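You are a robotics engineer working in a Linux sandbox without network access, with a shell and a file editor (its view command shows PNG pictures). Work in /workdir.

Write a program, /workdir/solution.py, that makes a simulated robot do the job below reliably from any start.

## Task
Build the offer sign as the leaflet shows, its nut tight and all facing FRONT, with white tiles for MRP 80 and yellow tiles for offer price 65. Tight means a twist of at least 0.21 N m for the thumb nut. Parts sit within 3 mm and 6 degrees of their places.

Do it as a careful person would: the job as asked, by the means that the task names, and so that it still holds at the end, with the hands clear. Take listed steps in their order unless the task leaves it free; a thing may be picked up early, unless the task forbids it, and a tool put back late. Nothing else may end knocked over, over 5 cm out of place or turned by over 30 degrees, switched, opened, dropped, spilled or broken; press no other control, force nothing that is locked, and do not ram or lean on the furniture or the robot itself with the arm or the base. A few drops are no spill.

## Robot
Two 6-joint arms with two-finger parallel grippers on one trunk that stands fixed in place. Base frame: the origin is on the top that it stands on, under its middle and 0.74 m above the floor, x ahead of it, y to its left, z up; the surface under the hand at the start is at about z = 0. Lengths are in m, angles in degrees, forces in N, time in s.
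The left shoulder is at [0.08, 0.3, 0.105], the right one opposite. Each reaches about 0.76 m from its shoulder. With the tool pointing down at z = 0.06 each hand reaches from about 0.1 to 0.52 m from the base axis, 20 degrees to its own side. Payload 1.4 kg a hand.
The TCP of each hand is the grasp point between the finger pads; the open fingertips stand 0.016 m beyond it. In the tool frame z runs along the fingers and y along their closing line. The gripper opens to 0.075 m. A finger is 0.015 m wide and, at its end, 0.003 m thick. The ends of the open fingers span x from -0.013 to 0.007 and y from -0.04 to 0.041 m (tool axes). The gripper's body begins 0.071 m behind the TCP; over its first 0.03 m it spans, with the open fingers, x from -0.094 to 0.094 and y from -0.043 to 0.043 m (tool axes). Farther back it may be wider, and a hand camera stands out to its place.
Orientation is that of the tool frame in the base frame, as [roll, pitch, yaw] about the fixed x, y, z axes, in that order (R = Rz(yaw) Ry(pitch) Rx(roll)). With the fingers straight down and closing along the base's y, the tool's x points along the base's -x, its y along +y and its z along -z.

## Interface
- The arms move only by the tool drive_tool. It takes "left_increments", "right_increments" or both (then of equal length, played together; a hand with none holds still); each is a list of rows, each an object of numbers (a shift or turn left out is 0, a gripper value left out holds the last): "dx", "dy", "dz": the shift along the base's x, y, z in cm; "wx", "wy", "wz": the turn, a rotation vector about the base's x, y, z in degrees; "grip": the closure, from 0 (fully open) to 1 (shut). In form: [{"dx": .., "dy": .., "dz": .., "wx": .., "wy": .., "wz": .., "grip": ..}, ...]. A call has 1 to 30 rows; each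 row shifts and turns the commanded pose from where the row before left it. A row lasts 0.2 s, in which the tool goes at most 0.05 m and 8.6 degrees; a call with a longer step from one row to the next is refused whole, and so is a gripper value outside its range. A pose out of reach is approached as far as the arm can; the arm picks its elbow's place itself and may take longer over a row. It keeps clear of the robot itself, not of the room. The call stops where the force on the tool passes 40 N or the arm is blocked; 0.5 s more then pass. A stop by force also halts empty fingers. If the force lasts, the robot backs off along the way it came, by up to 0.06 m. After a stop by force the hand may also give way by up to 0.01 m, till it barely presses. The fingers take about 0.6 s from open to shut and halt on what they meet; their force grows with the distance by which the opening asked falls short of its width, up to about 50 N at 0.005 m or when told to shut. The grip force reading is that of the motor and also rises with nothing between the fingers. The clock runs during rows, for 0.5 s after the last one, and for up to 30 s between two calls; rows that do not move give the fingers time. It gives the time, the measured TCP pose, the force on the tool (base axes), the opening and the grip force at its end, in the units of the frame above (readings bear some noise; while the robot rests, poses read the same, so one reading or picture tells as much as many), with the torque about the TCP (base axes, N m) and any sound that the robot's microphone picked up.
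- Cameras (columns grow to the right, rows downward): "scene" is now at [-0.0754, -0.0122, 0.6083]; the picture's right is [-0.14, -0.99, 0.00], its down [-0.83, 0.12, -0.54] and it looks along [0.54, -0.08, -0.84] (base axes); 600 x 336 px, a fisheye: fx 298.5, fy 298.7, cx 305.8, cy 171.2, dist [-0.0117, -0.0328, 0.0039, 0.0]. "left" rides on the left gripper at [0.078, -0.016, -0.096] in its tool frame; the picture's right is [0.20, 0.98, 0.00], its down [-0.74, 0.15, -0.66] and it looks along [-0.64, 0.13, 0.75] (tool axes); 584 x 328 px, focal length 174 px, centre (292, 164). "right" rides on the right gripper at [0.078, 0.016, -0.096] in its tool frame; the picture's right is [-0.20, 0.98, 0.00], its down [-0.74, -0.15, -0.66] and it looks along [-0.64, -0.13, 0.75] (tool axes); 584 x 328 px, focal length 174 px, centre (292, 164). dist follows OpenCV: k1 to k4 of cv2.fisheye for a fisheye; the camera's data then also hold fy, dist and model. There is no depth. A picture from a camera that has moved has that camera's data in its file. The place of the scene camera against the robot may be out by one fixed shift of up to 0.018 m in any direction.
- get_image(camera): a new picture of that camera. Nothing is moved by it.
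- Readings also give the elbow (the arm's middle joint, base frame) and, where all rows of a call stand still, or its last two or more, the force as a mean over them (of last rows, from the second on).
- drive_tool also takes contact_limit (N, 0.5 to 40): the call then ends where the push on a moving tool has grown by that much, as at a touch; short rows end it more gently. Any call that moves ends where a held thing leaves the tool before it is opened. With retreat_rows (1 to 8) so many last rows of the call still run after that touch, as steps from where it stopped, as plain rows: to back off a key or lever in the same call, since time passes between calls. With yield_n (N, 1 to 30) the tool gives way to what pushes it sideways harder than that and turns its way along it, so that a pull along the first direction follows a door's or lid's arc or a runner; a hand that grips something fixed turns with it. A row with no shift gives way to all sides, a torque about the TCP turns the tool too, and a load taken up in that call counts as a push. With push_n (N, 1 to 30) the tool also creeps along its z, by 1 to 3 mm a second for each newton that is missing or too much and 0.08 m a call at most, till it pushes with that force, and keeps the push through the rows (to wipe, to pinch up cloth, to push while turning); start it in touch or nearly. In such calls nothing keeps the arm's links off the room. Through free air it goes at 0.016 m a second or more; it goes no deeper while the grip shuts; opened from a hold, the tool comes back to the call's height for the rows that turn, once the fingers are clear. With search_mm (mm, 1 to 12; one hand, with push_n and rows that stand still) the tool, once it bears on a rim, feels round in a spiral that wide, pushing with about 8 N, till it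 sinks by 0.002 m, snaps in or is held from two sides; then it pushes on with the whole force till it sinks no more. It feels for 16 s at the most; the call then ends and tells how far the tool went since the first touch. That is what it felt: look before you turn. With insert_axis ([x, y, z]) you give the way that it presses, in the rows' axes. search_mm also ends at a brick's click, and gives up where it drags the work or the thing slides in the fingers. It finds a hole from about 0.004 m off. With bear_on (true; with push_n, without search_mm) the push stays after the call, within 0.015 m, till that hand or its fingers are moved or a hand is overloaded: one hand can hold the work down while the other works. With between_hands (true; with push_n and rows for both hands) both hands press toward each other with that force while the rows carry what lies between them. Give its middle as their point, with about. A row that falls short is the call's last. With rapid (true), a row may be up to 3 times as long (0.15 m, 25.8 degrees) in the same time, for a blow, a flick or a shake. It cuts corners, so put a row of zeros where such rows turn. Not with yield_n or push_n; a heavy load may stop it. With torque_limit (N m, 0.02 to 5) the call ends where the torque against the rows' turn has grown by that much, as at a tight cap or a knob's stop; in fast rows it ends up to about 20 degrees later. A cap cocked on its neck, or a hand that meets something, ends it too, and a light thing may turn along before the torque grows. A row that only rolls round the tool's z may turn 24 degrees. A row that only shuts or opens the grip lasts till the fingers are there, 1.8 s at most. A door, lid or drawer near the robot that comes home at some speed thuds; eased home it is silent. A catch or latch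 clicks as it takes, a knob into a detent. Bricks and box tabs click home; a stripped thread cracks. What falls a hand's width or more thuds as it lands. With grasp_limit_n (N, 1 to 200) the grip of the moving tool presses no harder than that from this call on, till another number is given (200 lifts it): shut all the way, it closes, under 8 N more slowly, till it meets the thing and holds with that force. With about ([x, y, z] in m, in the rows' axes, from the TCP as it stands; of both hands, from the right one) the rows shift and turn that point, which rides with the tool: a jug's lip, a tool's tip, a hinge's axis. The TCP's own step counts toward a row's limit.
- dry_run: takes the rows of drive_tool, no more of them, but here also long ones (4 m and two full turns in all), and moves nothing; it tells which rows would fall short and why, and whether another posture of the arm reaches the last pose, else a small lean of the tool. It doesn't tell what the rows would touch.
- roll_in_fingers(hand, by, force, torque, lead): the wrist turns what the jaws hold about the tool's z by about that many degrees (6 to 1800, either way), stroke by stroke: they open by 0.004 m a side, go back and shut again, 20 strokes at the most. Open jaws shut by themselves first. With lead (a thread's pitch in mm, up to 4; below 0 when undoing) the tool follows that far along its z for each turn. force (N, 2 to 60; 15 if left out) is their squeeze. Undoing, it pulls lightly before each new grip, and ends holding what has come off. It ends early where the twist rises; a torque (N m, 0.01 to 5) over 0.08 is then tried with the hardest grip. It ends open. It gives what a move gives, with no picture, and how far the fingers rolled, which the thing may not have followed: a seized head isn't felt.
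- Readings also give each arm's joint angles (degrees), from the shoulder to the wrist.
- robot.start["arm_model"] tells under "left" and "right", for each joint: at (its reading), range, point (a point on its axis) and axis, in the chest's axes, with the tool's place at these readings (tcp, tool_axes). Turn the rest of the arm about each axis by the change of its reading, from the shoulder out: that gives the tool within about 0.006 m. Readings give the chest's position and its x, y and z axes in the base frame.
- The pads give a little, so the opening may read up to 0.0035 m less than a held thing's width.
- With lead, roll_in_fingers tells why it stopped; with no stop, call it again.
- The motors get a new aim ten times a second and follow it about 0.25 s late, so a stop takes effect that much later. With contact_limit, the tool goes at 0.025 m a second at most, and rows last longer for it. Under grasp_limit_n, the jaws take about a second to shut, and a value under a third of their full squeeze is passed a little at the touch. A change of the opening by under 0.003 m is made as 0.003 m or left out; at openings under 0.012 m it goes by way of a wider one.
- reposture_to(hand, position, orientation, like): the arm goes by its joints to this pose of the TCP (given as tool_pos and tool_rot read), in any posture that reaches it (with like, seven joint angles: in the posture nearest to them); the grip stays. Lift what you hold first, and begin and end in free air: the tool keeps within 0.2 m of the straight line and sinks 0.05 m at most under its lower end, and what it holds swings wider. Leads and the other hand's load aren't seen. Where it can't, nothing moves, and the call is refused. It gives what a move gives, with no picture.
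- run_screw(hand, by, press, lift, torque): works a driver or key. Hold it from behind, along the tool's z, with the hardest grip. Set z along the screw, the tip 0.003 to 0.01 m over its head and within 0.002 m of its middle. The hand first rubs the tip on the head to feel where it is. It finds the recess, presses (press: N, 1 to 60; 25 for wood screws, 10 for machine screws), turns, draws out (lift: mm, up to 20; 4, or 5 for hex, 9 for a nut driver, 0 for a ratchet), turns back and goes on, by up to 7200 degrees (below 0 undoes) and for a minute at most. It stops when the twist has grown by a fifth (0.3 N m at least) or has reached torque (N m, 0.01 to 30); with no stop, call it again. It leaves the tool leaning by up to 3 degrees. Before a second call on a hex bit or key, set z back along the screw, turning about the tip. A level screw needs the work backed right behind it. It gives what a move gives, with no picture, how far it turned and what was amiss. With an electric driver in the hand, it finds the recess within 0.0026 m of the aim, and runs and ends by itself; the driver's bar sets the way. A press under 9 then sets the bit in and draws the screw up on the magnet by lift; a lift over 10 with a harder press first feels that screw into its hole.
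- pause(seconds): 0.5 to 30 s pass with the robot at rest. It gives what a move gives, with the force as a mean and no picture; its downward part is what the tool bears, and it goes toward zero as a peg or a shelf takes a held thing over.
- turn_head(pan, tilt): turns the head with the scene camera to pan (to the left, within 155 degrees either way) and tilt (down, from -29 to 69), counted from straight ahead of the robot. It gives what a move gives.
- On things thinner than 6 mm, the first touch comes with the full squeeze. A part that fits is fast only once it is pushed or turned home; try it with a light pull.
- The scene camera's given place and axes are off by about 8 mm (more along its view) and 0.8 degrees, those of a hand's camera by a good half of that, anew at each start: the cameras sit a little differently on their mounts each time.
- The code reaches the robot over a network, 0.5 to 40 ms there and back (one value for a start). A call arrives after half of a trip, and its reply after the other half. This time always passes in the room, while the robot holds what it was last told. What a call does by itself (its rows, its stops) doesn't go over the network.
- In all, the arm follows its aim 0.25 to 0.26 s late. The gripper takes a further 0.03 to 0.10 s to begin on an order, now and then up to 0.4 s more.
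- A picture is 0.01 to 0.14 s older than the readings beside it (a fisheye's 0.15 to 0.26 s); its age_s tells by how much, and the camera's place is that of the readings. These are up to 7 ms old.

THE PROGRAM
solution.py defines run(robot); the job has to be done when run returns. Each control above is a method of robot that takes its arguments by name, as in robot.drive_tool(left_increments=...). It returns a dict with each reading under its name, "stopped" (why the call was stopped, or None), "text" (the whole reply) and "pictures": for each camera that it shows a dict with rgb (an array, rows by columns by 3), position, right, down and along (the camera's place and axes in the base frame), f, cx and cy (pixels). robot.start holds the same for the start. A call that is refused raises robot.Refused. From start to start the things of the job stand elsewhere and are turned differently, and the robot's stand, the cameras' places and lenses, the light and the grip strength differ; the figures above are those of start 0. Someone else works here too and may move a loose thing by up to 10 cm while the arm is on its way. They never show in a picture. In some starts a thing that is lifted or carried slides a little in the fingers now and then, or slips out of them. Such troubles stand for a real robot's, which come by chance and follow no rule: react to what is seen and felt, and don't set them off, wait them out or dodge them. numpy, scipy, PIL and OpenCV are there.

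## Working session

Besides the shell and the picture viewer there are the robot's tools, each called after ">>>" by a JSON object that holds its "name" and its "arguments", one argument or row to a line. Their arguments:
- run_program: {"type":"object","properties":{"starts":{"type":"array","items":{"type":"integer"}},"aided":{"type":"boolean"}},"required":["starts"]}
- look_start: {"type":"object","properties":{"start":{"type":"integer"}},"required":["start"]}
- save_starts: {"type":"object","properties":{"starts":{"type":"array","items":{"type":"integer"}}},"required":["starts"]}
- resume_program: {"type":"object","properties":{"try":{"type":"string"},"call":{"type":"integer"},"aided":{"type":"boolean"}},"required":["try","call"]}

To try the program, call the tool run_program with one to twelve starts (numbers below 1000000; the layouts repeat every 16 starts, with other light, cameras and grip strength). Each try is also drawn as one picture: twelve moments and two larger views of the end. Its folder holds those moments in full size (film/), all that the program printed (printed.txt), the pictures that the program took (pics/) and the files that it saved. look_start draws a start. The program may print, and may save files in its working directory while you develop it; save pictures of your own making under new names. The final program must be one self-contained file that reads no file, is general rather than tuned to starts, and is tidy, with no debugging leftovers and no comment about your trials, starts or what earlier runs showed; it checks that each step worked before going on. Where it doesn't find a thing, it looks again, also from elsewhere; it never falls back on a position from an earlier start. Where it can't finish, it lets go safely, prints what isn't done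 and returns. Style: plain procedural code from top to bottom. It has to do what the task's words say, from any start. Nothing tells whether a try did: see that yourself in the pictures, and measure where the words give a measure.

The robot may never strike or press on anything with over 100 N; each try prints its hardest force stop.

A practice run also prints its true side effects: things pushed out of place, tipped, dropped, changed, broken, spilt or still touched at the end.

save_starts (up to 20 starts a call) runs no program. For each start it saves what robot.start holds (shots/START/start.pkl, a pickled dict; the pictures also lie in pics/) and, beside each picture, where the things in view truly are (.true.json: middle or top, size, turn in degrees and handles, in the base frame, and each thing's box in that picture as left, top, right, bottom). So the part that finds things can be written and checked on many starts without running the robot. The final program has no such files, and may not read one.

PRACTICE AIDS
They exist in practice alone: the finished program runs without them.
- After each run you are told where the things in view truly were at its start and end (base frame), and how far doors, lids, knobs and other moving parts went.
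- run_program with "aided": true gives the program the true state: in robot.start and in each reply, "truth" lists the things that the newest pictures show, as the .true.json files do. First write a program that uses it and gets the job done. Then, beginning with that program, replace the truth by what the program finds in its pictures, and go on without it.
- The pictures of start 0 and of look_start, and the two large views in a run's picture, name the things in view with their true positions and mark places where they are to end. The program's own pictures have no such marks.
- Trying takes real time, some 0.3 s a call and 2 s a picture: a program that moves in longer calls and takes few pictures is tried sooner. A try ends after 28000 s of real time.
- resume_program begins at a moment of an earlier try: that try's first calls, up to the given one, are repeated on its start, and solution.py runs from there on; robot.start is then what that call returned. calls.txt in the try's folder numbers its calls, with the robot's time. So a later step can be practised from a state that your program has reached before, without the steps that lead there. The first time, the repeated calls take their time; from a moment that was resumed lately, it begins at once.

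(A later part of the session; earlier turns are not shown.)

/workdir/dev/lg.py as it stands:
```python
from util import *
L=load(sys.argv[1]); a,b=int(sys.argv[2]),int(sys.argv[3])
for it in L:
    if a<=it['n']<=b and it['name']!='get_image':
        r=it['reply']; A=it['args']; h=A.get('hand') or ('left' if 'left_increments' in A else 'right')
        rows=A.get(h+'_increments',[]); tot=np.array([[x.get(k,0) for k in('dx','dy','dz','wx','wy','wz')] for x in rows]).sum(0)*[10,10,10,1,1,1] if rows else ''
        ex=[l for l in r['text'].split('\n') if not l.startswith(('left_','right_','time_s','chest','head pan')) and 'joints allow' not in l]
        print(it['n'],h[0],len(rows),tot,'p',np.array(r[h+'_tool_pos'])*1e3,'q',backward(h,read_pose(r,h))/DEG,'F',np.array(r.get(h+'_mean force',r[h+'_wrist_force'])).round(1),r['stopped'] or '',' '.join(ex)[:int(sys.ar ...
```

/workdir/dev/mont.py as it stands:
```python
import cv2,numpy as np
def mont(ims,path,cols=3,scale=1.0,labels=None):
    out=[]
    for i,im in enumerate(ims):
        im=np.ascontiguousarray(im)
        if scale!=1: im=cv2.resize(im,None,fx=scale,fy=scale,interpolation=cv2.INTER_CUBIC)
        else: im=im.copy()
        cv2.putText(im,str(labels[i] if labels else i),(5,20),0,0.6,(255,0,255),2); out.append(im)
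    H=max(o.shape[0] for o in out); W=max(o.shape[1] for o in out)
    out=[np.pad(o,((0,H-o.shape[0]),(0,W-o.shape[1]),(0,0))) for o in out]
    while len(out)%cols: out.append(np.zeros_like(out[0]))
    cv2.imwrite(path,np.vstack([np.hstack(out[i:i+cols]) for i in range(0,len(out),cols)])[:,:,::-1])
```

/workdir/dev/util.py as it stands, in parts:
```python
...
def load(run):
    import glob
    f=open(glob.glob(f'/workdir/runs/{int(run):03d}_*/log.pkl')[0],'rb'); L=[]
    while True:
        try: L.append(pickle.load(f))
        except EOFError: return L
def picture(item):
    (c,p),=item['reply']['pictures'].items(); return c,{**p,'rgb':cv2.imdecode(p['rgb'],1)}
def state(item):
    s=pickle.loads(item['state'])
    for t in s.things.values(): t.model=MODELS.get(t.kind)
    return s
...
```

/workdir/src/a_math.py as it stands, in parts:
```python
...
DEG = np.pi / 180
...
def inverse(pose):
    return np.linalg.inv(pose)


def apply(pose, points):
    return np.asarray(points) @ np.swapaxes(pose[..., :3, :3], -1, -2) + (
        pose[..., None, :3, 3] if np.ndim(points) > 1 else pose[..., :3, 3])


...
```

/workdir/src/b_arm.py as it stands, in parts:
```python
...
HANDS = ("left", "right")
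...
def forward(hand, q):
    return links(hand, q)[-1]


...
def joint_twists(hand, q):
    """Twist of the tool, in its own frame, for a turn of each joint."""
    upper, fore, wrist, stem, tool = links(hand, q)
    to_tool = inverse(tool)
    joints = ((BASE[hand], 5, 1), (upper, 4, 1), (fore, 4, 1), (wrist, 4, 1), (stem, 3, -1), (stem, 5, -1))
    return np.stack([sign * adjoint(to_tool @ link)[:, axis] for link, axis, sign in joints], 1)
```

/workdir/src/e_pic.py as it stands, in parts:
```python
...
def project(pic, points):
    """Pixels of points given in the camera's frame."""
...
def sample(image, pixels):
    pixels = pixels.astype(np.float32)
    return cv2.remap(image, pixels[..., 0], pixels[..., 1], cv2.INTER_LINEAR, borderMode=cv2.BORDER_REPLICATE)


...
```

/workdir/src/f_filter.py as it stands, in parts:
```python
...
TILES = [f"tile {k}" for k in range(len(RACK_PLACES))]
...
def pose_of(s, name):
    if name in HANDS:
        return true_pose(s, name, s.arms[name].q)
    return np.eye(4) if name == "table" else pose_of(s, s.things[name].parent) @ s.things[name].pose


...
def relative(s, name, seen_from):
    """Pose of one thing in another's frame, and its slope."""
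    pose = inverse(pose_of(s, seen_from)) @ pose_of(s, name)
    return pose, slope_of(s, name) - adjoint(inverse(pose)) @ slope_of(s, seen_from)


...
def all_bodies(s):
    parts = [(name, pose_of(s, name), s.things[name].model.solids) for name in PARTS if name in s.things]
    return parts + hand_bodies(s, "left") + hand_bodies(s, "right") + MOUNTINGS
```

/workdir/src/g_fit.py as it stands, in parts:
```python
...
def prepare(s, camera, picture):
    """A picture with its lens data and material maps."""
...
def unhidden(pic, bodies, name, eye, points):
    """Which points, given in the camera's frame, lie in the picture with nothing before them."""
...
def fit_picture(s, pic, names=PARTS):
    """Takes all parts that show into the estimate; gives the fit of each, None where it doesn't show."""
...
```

>>> {"name": "resume_program", "arguments": {
  "try": "016_start3",
  "call": 168,
  "aided": true
}}

```text
start 3: the program crashed; ended at 575 s after 123 calls; force stops 0; side effects: sign header is still touched; picture: runs/017_start3/film.png
truly, at the start (base frame, m): sign foot middle [0.165, -0.127, 0.068], turned -155.0 degrees; sign column middle [0.211, 0.199, 0.035], turned -171.0 degrees; price rail middle [0.363, -0.17, 0.017], turned -60.0 degrees; zero tile middle [0.19, -0.29, 0.037], turned -90.0 degrees; five tile middle [0.26, -0.29, 0.037], turned -90.0 degrees; six tile middle [0.26, -0.34, 0.037], turned -90.0 degrees; header board middle [0.285, 0.125, 0.071], turned 0.0 degrees; thumb nut middle [0.204, 0.059, 0.008], turned 94.0 degrees; flush block carton middle [0.399, 0.36, 0.035], turned -88.0 degrees; rose soap carton middle [0.321, 0.36, 0.043], turned -93.0 degrees; flush block carton middle [0.399, 0.455, 0.035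], turned -92.0 degrees; moth ball carton middle [0.243, 0.36, 0.037], turned -89.0 degrees; seven tile middle [0.26, -0.39, 0.037], turned -90.0 degrees; rose soap carton middle [0.321, 0.455, 0.043], turned -88.0 degrees; leaflet middle [0.569, -0.156, 0.133], turned -89.0 degrees; three tile middle [0.19, -0.34, 0.037], turned -90.0 degrees
truly, at the end (base frame, m): sign foot middle [0.165, -0.127, 0.068], turned -155.0 degrees; sign column middle [0.165, -0.128, 0.051], turned -140.0 degrees; price rail middle [0.165, -0.128, 0.103], turned -155.0 degrees; zero tile middle [0.212, -0.106, 0.135], turned -155.0 degrees; eight tile middle [0.25, -0.088, 0.135], turned -155.0 degrees; six tile middle [0.26, -0.34, 0.037], turned -90.0 degrees; header board middle [0.283, 0.122, 0.103], turned 0.0 degrees; thumb nut middle [0.165, -0.127, 0.128], turned -63.0 degrees; rose soap carton middle [0.321, 0.455, 0.043], turned -88.0 degrees; rose soap carton middle [0.321, 0.36, 0.043], turned -93.0 degrees; moth ball carton middle [0.243, 0.36, 0.037], turned -89.0 degrees; flush block carton middle [0.399, 0.455, 0.035], turned -92.0 degrees; moth ball carton middle [0.243, 0.455, 0.037], turned -93.0 degrees; air freshener carton middle [0.165, 0.36, 0.039], turned -86.0 degrees; flush block carton middle [0.399, 0.36, 0.035], turned -88.0 degrees; air freshener carton middle [0.165, 0.455, 0.039], turned -89.0 degrees
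5 [ -0.34  -0.34 -13.52   0.47   0.41   0.34] #262 t=530.7 p=[ 214.  -114.   148.3] F=[2.28 4.71 3.46] T=[-0.06, 0.01, -0.07] w=11.2 stop=None []
  down -0.022 [ -0.64   0.16 -15.76  -0.09   1.03   0.31] #263 t=532.3 p=[ 214.2 -114.8  145.9] F=[1.92 4.57 7.27] T=[-0.04, -0.03, -0.06] w=11.2 stop=None []
  down -0.028 [ -0.62   0.04 -16.24  -0.48   1.05  -0.03] #264 t=533.8 p=[ 214.2 -114.9  145.4] F=[ 0.88  2.63 14.98] T=[-0.14, -0.07, 0.05] w=11.2 stop=None []
  down -0.034 [ -0.36  -0.73 -16.2   -0.85   1.66   0.06] #265 t=535.5 p=[ 212.5 -114.   145.3] F=[ 4.49  0.37 19.56] T=[-0.22, 0.18, 0.08] w=11.2 stop=None []
  look left foot:0.93 rail:0.94 head:0.88 nut:0.79 t0:0.87 t2:0.68
[ -0.42  -0.71 -16.22  -0.85   1.65   0.05] tile 0:[ 212. -107.  104.],-155 rail:[ 165. -128.   86.],-155
  look left foot:0.91 rail:0.94 head:0.88 nut:0.82 t0:1.00 t2:0.86
[-52.57   0.21  18.02  -0.49   1.27   0.3 ] tile 0:[ 212. -106.  104.],-155 rail:[ 165. -128.   86.],-155
[('right', np.float64(-2.7460856341252544)), ('right', np.float64(-0.3551424706007347))]
PICK header right -0.36 [  0.     0.   100.   -43.32   0.   173.75]
  look right foot:0.99 rail:1.00 head:0.20! stan:0.82
  look right foot:0.92 rail:1.00 head:0.00! stan:0.86
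  settle 14.828729219491846 10 [-0.02 -1.07 -0.18 -0.03 -0.01  0.11]
  shut #289 t=572.4 p=[293.8 112.2 124.2] F=[-2.1  -6.75  5.03] T=[-0.01, 0.63, 0.05] w=7.3 stop=None []
  up #290 t=574.9 p=[292.3 109.2 157.1] F=[-1.99 -7.39 -4.72] T=[0.08, -0.08, -0.02] w=7.3 stop=None []
  look right foot:0.99 rail:1.00 head:0.46 stan:0.91
  err [-2.31  0.74  1.04  0.46  1.18  0.25]
Traceback (most recent call last):
  File "solution.py", line 1411, in run
    goal,seat=hover(s,name,c,'rail',seat,entry,spread_of(.4,.4,1.5,1.2,.6,.25)); checkpoint(s,'header',c=c,seat=seat,entry=entry)
              ~~~~~^^^^^^^^^^^^^^^^^^^^^^^^^^^^^^^^^^^^^^^^^^^^^^^^^^^^^^^^^^^^
  File "solution.py", line 1352, in hover
    travel(s,h,within_reach(s,h,goal(.014)@inverse(inhand()),inhand()[:3,3]),pace=.7,rest=2)
    ~~~~~~^^^^^^^^^^^^^^^^^^^^^^^^^^^^^^^^^^^^^^^^^^^^^^^^^^^^^^^^^^^^^^^^^^^^^^^^^^^^^^^^^^
  File "solution.py", line 1118, in travel
    raise Unfinished(f"the {hand} arm finds no clear way")
<run_path>.Unfinished: the right arm finds no clear way
```

```bash
cd /workdir && cut -c1-170 runs/017_start3/printed.txt | sed -n 1,48p; cd dev; python lg.py 17 272 280 200
```

```text
#169 t=402.9 p=[ 168.8 -136.7  140.1] F=[-4.55 -4.71 -0.15] T=[-0.09, 0.05, 0.55] w=30.4 stop=None
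  look right foot:0.96 rail:1.00 head:0.70 stan:0.91 nut:0.87
PICK tile 2 right 0.84 [  0.     0.    43.    10.93  -0.   178.74]
  look right foot:0.85 rail:0.80 rack:0.87 stan:1.00 t0:0.86 t1:0.73 t2:0.86 t5:0.82
  look right foot:0.74 rack:0.94 t0:0.85 t1:0.55 t2:0.75 t5:0.89
  settle 1.134574771365273 10 [ 0.11 -0.19 -0.    0.09  0.02 -0.1 ]
  shut #191 t=437.2 p=[ 187.8 -387.    48.1] F=[-1.85  2.11 -1.05] T=[-0.09, -0.01, -0.06] w=11.2 stop=None []
  up #192 t=439.5 p=[ 187.7 -386.5   91.2] F=[-0.25  1.46 -4.01] T=[-0.12, -0.02, -0.02] w=11.2 stop=None []
  look right foot:1.00 rack:0.75 t2:0.92 t4:0.90 t5:0.86
  err [-0.73  0.78  0.52 -0.37  0.98  0.08]
  look right foot:1.00 rail:0.94 head:0.97 rack:1.00 stan:0.98 t2:0.83 t3:0.82
  obs foot:0.94 rail:0.96 head:0.85 rack:0.33! nut:0.73 t0:0.75 t2:0.80 t5:0.20! [ 0.48 -0.23  0.85  0.36  0.93  0.13]
  look right foot:0.94 rail:0.94 head:0.97 rack:1.00 stan:0.98 t2:0.83 t3:0.82
  look left foot:0.94 rail:0.93 head:0.86 rack:0.33! nut:0.73 t0:0.75 t2:0.62 t5:0.83
  settle 1.41 10 off [-0.35 -0.33  3.85  1.67  1.02 -0.21] err [ 1.04 -0.93  0.99  1.56  1.12 -0.22] [-0.32  0.   -0.01 -0.12  0.09 -0.01]
  look right foot:1.00 rail:0.90 head:0.98 rack:1.00 stan:1.00 t2:0.79 t3:0.82
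  look left foot:0.90 rail:0.98 head:0.86 rack:0.33! nut:0.87 t0:0.75 t2:0.66 t5:0.58
  settle 0.78 4 off [-0.25 -0.33  4.03  0.9   0.73 -0.35] err [ 0.97  0.02  1.14  0.8   0.81 -0.36] [-0.31 -0.   -0.02 -0.11  0.08 -0.01]
  settle 0.78 0
CHECKPOINT 2 217
  dip [-0.89  0.03 -4.2   1.74 -0.9  -0.31] #218 t=472.1 p=[253.1 -93.7 158.5] F=[-1.84 -2.82 -0.76] T=[0.07, 0.03, 0.04] w=10.9 stop=None
  down -0.015 [ -0.97  -0.12 -14.68   0.48   0.42   0.29] #219 t=474.0 p=[253.4 -95.5 147.9] F=[3.88 5.84 3.55] T=[-0.1, 0.02, -0.07] w=10.9 stop=None []
  down -0.022 [ -1.07  -0.19 -15.74  -0.08   1.04   0.27] #220 t=475.3 p=[253.2 -95.9 146.7] F=[2.6  5.26 5.42] T=[-0.06, -0.02, -0.06] w=10.9 stop=None []
  down -0.028 [ -0.91  -0.34 -16.45  -0.36   1.45   0.14] #221 t=476.8 p=[252.8 -96.1 145.9] F=[ 1.65  2.36 12.75] T=[-0.13, 0.09, 0.06] w=10.9 stop=None []
  down -0.034 [ -1.02  -0.31 -16.51  -0.62   2.06   0.01] #222 t=478.6 p=[252.6 -96.4 145.7] F=[ 2.64  2.8  17.51] T=[-0.24, 0.15, 0.05] w=10.9 stop=None []
  look left foot:0.95 rail:0.95 head:0.86 rack:0.42! nut:0.70 t0:0.73 t2:0.81 t5:0.75
[ -1.    -0.31 -16.51  -0.62   2.06   0.01] tile 2:[249. -89. 104.],-155 rail:[ 165. -128.   86.],-155
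  look left foot:0.93 rail:0.94 head:0.86 rack:0.42! nut:0.77 t0:0.73 t2:0.79 t5:0.67
[-94.98   0.05  18.06  -0.37   1.7   -0.02] tile 2:[250. -88. 104.],-155 rail:[ 165. -128.   86.],-155
PICK tile 0 right 1.0 [  0.     0.    43.    10.93  -0.   178.74]
  look right foot:0.79 rail:0.96 rack:0.96 t0:0.96 t1:1.00 t3:1.00 t4:0.86
  look right foot:0.76 rack:0.72 stan:0.92 t0:0.64 t1:0.90 t3:1.00 t4:0.79 t5:1.00
  settle 0.5837329725805659 1 [-0.   -0.13  0.02  0.08  0.07  0.45]
  shut #235 t=496.9 p=[ 187.5 -295.1   47.3] F=[-2.51 -0.77  0.04] T=[-0.07, -0.01, 0.01] w=11.2 stop=None []
  up #236 t=499.2 p=[ 186.  -295.    87.3] F=[ 0.65 -2.36 -4.37] T=[-0.05, -0.08, 0.04] w=11.2 stop=None []
  look right foot:0.73 rail:1.00 rack:0.95 t0:0.96 t1:1.00 t3:1.00 t4:0.86 t5:1.00
  err [-0.85  1.12 -0.17 -0.38  0.81  0.18]
  look right foot:0.98 rail:1.00 head:0.97 rack:1.00 stan:0.93 nut:0.46 t0:0.91 t1:0.42! t3:0.82 t4:0.81
  obs foot:0.90 rail:0.94 head:0.88 nut:0.79 t0:0.86 t2:0.81 [ 1.13 -0.72  0.64  0.63  0.18  0.07]
  look right foot:1.00 rail:0.92 head:0.99 rack:1.00 stan:0.99 nut:0.46 t0:0.78 t3:0.86 t4:0.76
  look left foot:0.90 rail:0.98 head:0.88 nut:0.75 t0:0.71 t2:0.94
  settle 1.29 10 off [-0.12 -0.09  3.25  1.57  0.36  0.74] err [ 0.91 -0.98  0.29  1.5   0.4  -0.26] [-0.29 -0.01 -0.   -0.08  0.05 -0.01]
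  look right foot:1.00 rail:1.00 head:0.99 rack:1.00 stan:0.95 nut:0.42! t0:0.83 t3:0.86 t4:0.81
  look left foot:0.88 rail:0.98 head:0.88 nut:0.82 t0:0.81 t2:0.94
  settle 0.76 4 off [ 0.01 -0.26  3.42  0.94  0.13  0.53] err [ 0.72 -0.88  0.46  0.86  0.17  0.52] [-0.29 -0.01 -0.01 -0.08  0.05 -0.01]
  settle 0.79 0
CHECKPOINT 0 260
  dip [-0.48  0.16 -2.69  1.73 -1.29  0.53] #261 t=528.8 p=[ 214.7 -113.   159.4] F=[-2.59 -2.85  1.03] T=[0.08, -0.15, -0.02] w=11.2 stop=None
272 r 13 [ 125.94 -346.37  120.24   -2.65  -39.03  -54.32] p [ 342.4 -462.1  303.7] q [-29.67  -9.58  79.85  64.62   0.35  -0.05] F [ 0.2  1.5 -3.2]  
273 r 30 [ -49.96  525.61   28.6  -142.75    7.36  115.74] p [296.3  57.2 353. ] q [  72.15   16.3    49.2    80.73   27.8  -103.4 ] F [-0.9 -1.6 -0.6]  
274 r 8 [   2.63   44.41 -183.49  -26.6     8.17    1.43] p [295.3 107.9 171.1] q [  73.38   37.24   52.69   84.1    25.06 -105.92] F [0.1 2.2 2.6]  
276 r 8 [ -6.96   9.11 -39.41   2.9   -2.58   1.33] p [290.9 115.5 123.9] q [  74.23   34.55   68.28   69.15   25.26 -105.86] F [2.3 9.6 6.4]  
278 r 3 [ -0.95   0.74 -23.79  -1.51   0.41   0.13] p [291.  120.5 124. ] q [  74.43   33.89   69.73   66.36   25.41 -105.76] F [ 2.1  6.5 11.6]  
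279 r 3 [ 3.72 -6.72  2.32 -1.46  0.33 -0.9 ] p [292.3 117.5 124.2] q [  74.25   34.     69.49   67.17   25.69 -105.53] F [-0.1 -4.5  5.1]  
280 r 3 [ 1.33 -2.45 -0.41 -0.49 -0.08 -0.52] p [292.9 116.1 124.2] q [  74.18   33.86   69.76   67.12   25.82 -105.3 ] F [-0.4 -3.9  5.8]  
```

```bash
cd /workdir/dev && cat > t15.py <<'E'
from util import *
for run in (11,12,13,17):
    D=[]; last=None
    for it in load(run):
        if it['name']=='get_image' and it['state']:
            s=state(it); r=s.reading
            for h in HANDS:
                if h+'_ft_torque' not in r: continue
                a=s.arms[h]; T=forward(h,a.q); W=np.r_[T[:3,:3].T@r.get(h+'_mean force',r[h+'_wrist_force']),T[:3,:3].T@r[h+'_ft_torque']]
                D.append(np.r_[(a.aim-a.q)/DEG,-joint_twists(h,a.q).T@W])
    D=np.unique(np.array(D).round(3),axis=0)
    print(run,len(D),'Nm/deg',np.array([np.polyfit(D[:,j],D[:,6+j],1)[0] for j in range(6)]),'corr',np.array([np.corrcoef(D[:,j],D[:,6+j])[0,1] for j in range(6)]))
L={it['n']:it for it in load(11)}
for n in(21,23):
    s=state(L[n]); h='right'; a=s.arms[h]; r=s.reading; T=forward(h,a.q); W=np.r_[T[:3,:3].T@r[h+'_mean force'],T[:3,:3].T@r[h+'_ft_torque']]
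    print((a.aim-a.q)/DEG,-joint_twists(h,a.q).T@W,joint_twists(h,a.q)[:3].T@T[2,:3]*16.5)
E
python t15.py; grep -o '"start.*' /dev/null; python - <<'E'
import pickle
r=pickle.load(open('/workdir/shots/3/start.pkl','rb')); print([k for k in r]); print(r['arm_model']['right'] if len(str(r['arm_model']['right']))<1500 else str(r['arm_model']['right'])[:1200])
E
```

```text
11 24 Nm/deg [ 0.86  0.41  1.8  -0.19 -0.05  0.12] corr [ 0.78  0.35  0.95 -0.21 -0.16  0.55]
12 40 Nm/deg [ 0.77 -0.58  1.88 -0.88  0.12  0.09] corr [ 0.32 -0.53  0.93 -0.61  0.28  0.27]
13 58 Nm/deg [ 0.02  0.03  0.05 -0.35  0.1   0.  ] corr [ 0.13  0.12  0.11 -0.43  0.32  0.09]
17 44 Nm/deg [ 0.02  0.45  1.57 -0.51 -0.04  0.08] corr [ 0.04  0.36  0.88 -0.56 -0.16  0.31]
[-0.13 -2.23 -3.63  4.93 -0.34 -0.19] [-0.14 -5.49 -6.34 -1.1   0.08 -0.05] [ 0.   -4.42 -3.24  0.92  0.01  0.01]
[ 0.4  -3.56 -0.64  3.62  0.99 -1.28] [ 0.2  -2.33  0.36  2.56 -0.03  0.14] [ 0.   -3.84 -3.58  0.57  0.59  0.02]
['stopped', 'text', 'time_s', 'left_tool_pos', 'left_tool_rot', 'left_wrist_force', 'left_ft_torque', 'left_width', 'left_gripper_force', 'left_joint angles', 'left_elbow', 'right_tool_pos', 'right_tool_rot', 'right_wrist_force', 'right_ft_torque', 'right_width', 'right_gripper_force', 'right_joint angles', 'right_elbow', 'chest position', 'chest axes', 'head pan, tilt', 'pictures', 'arm_model']
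{'at': [0.52, 25.2, 0.0, 73.74, 81.6, 89.43, 0.73], 'range': [[-148.0, 173.0], [-88.0, 118.0], [0.0, 0.0], [2.0, 175.0], [-88.0, 88.0], [2.0, 178.0], [-118.0, 118.0]], 'point': [[0.06, -0.3, -0.0409], [0.08, -0.2998, 0.0], [0.08, -0.2998, 0.0], [0.1924, -0.2988, 0.2389], [0.4438, -0.2965, 0.2601], [0.4826, -0.2962, 0.1857], [0.4427, -0.2962, 0.1508]], 'axis': [[0.0, 0.0, 1.0], [-0.009, 1.0, 0.0], [0.0, 0.0, 0.0], [-0.009, 1.0, 0.0], [-0.009, 1.0, 0.0], [-0.9999, -0.009, 0.0095], [-0.0096, 0.0099, -0.9999]], 'slides': [False, False, False, False, False, False, False], 'tcp': [0.3975, -0.2947, 0.0202], 'tool_axes': [[-0.9999, 0.0038, 0.0096], [0.0039, 0.9999, 0.0098], [-0.0096, 0.0099, -0.9999]]}
```

```bash
cd /workdir/dev && cat > t16.py <<'E'
from util import *
best={}
for run in (11,12,13,17):
    for it in load(run):
        if it['name']!='get_image' or not it['state'] or it['args']['camera']=='scene': continue
        s=state(it); c=it['args']['camera']; pic=None
        for name in TILES+['rail']:
            v,_=relative(s,name,c+' camera'); eye=inverse(v)[:3,3]-[0,0,.03]; d=np.linalg.norm(eye); q=-eye[1]/d/d
            if q<2: continue
            if pic is None: pic=prepare(s,c,picture(it)[1]); fit_picture(s,pic); v,_=relative(s,name,c+' camera')
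            w,h,y=(.036,.062,-.006) if name!='rail' else (.276,.034,-.014)
            zz,xx=np.mgrid[h:0:-.0005,-w/2:w/2:.0005]; P=apply(v,np.stack([xx,0*xx+y,zz],-1))
            sh=unhidden(pic,all_bodies(s),name,pose_of(s,pic.camera),P[::4,::4].reshape(-1,3)).mean()
            best.setdefault(name,[]).append((q*sh**2,sample(pic.rgb,project(pic,P)).astype(np.uint8)))
rows=[]
for k in range(2): rows.append(np.hstack([np.pad(sorted(best[n],key=lambda b:-b[0])[k][1],((0,2),(0,20),(0,0))) for n in TILES]))
for k in (0,3): rows.append(np.pad(sorted(best['rail'],key=lambda b:-b[0])[k][1],((0,2),(0,0),(0,0))))
W=min(r.shape[1] for r in rows); cv2.imwrite('/workdir/v/a.png',cv2.resize(np.vstack([r[:,:W] for r in rows]),None,fx=2,fy=2)[...,::-1]); print([r.shape for r in rows])
E
python t16.py
```

```text
Traceback (most recent call last):
  File "/workdir/dev/t16.py", line 16, in <module>
    for k in range(2): rows.append(np.hstack([np.pad(sorted(best[n],key=lambda b:-b[0])[k][1],((0,2),(0,20),(0,0))) for n in TILES]))
                                                            ~~~~^^^
KeyError: 'tile 1'
```

View /workdir/v/a.png

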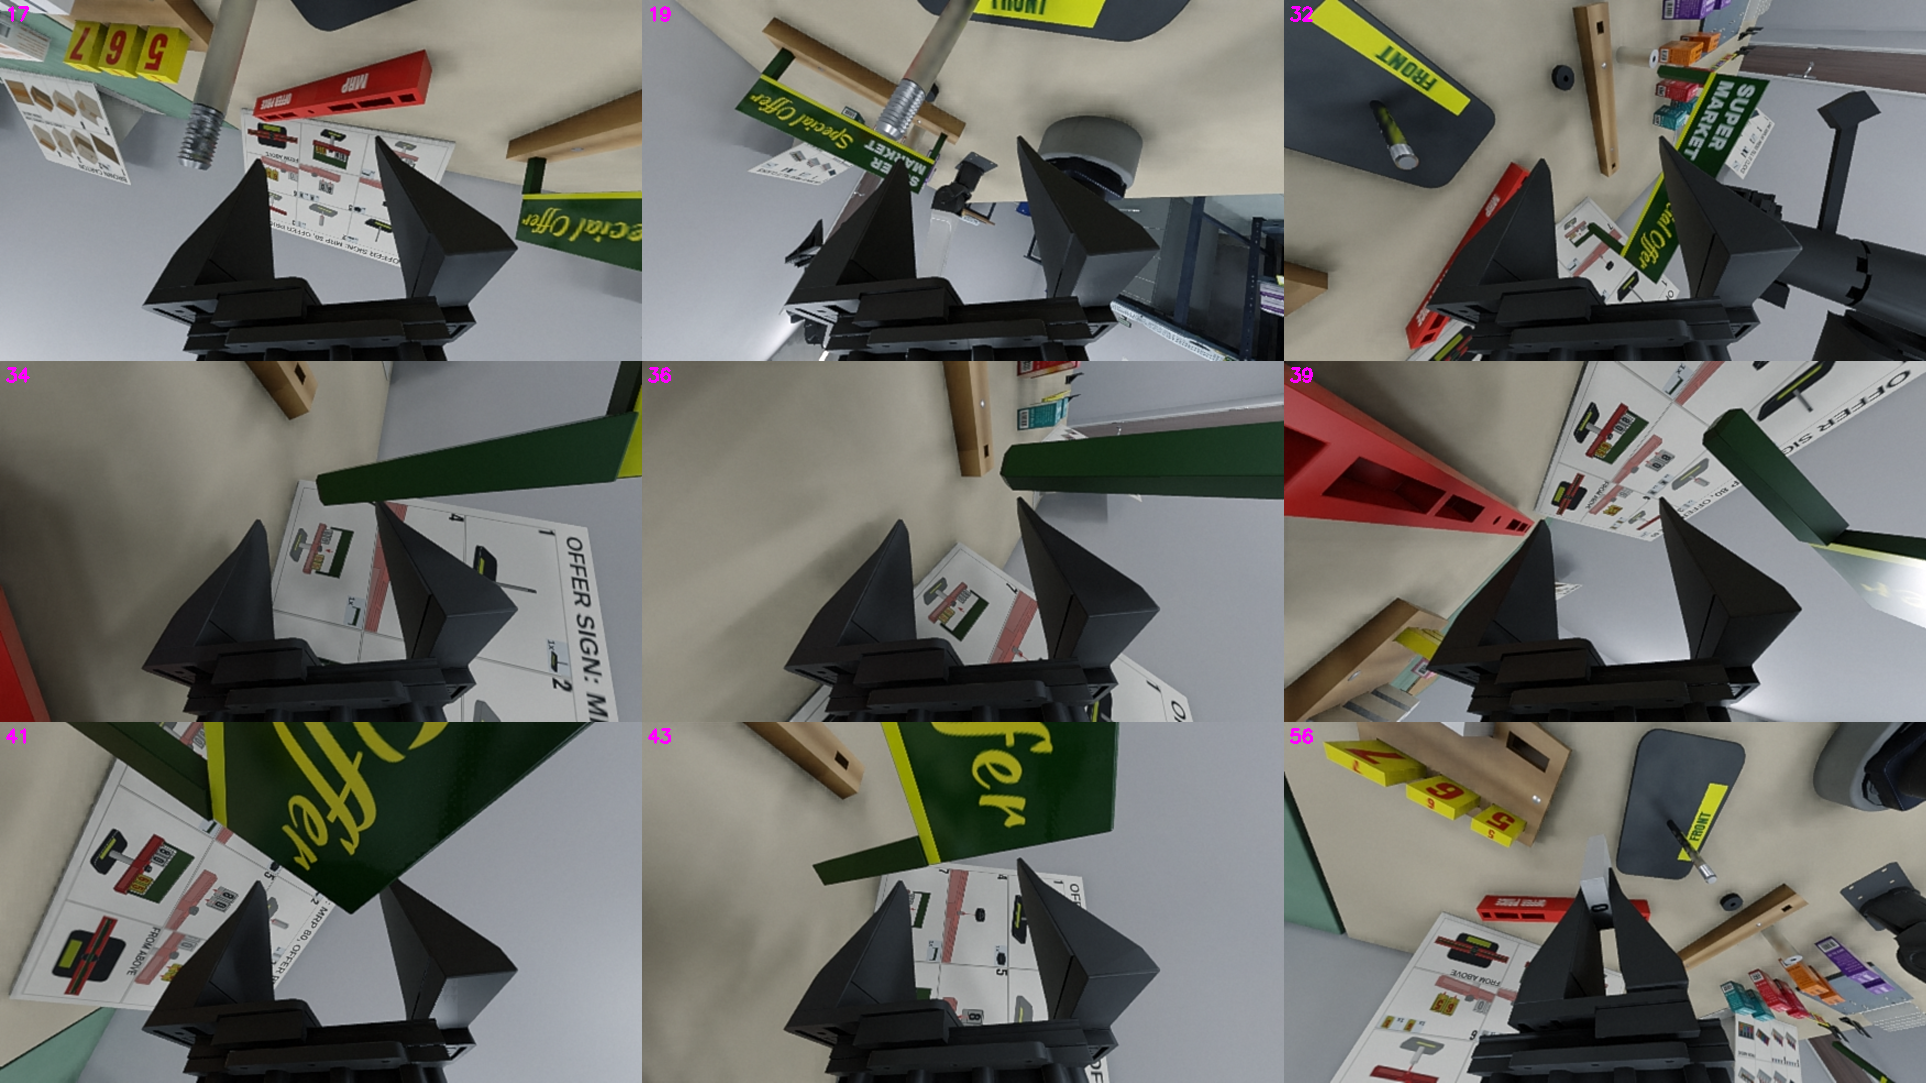

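```bash
cd /workdir; ls; ls src dev; wc -l src/*.py dev/*.py; cat build.py
```

```text
build.py
dev
pics
runs
shots
solution.py
src
start0
v
dev:
B12.pkl
B8.pkl
B8b.pkl
L8.pkl
ba.py
c1.py
c2.py
c3.py
c4.py
cal.py
calib.py
common.py
f1.py
f2.py
f3.py
f4.py
geo.py
hook.py
k1.py
kin.py
kin0.py
lg.py
mont.py
mot0.py
mounts.pkl
t1.py
t10.py
t11.py
t12.py
t13.py
t14.py
t15.py
t16.py
t2.py
t3.py
t4.py
t5.py
t6.py
t7.py
t8.py
t9.py
tr.py
util.py
vw.py
x1.py
x2.py
x3.py
x3lib.py
x4.py
x5.py
x6.py
x6lib.py
x7.py
x8.py

src:
a_math.py
b_arm.py
c_parts.py
d_hand.py
e_pic.py
f_filter.py
g_fit.py
h_find.py
i_move.py
j_plan.py
k_hold.py
    78 src/a_math.py
   101 src/b_arm.py
   133 src/c_parts.py
    39 src/d_hand.py
   126 src/e_pic.py
   142 src/f_filter.py
   142 src/g_fit.py
   116 src/h_find.py
   105 src/i_move.py
   183 src/j_plan.py
    83 src/k_hold.py
    37 dev/ba.py
    16 dev/c1.py
    21 dev/c2.py
    13 dev/c3.py
    25 dev/c4.py
    47 dev/cal.py
    30 dev/calib.py
    33 dev/common.py
    23 dev/f1.py
    24 dev/f2.py
    17 dev/f3.py
    40 dev/f4.py
   170 dev/geo.py
    45 dev/hook.py
    17 dev/k1.py
    44 dev/kin.py
    25 dev/kin0.py
     8 dev/lg.py
    12 dev/mont.py
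    29 dev/mot0.py
    29 dev/t1.py
    12 dev/t10.py
    18 dev/t11.py
     3 dev/t12.py
    20 dev/t13.py
     9 dev/t14.py
    16 dev/t15.py
    18 dev/t16.py
    10 dev/t2.py
    19 dev/t3.py
    12 dev/t4.py
    17 dev/t5.py
    22 dev/t6.py
    15 dev/t7.py
    10 dev/t8.py
     6 dev/t9.py
     8 dev/tr.py
    40 dev/util.py
    12 dev/vw.py
    29 dev/x1.py
    20 dev/x2.py
    65 dev/x3.py
    44 dev/x3lib.py
    24 dev/x4.py
    28 dev/x5.py
    19 dev/x6.py
     5 dev/x6lib.py
     9 dev/x7.py
    23 dev/x8.py
  2486 total
import sys,glob,re
# usage: build.py [extra dev files...]   concatenates src modules (+ dev files) into solution.py
def strip(t): return re.sub(r'^from (?:[a-z]_\w+|util|hook) import \*\n','',t,flags=re.M)
parts=[strip(open(f).read()).strip('\n') for f in sorted(glob.glob('/workdir/src/[a-z]_*.py'))+sys.argv[1:]]
open('/workdir/solution.py','w').write('\n\n\n'.join(parts)+'\n')
```

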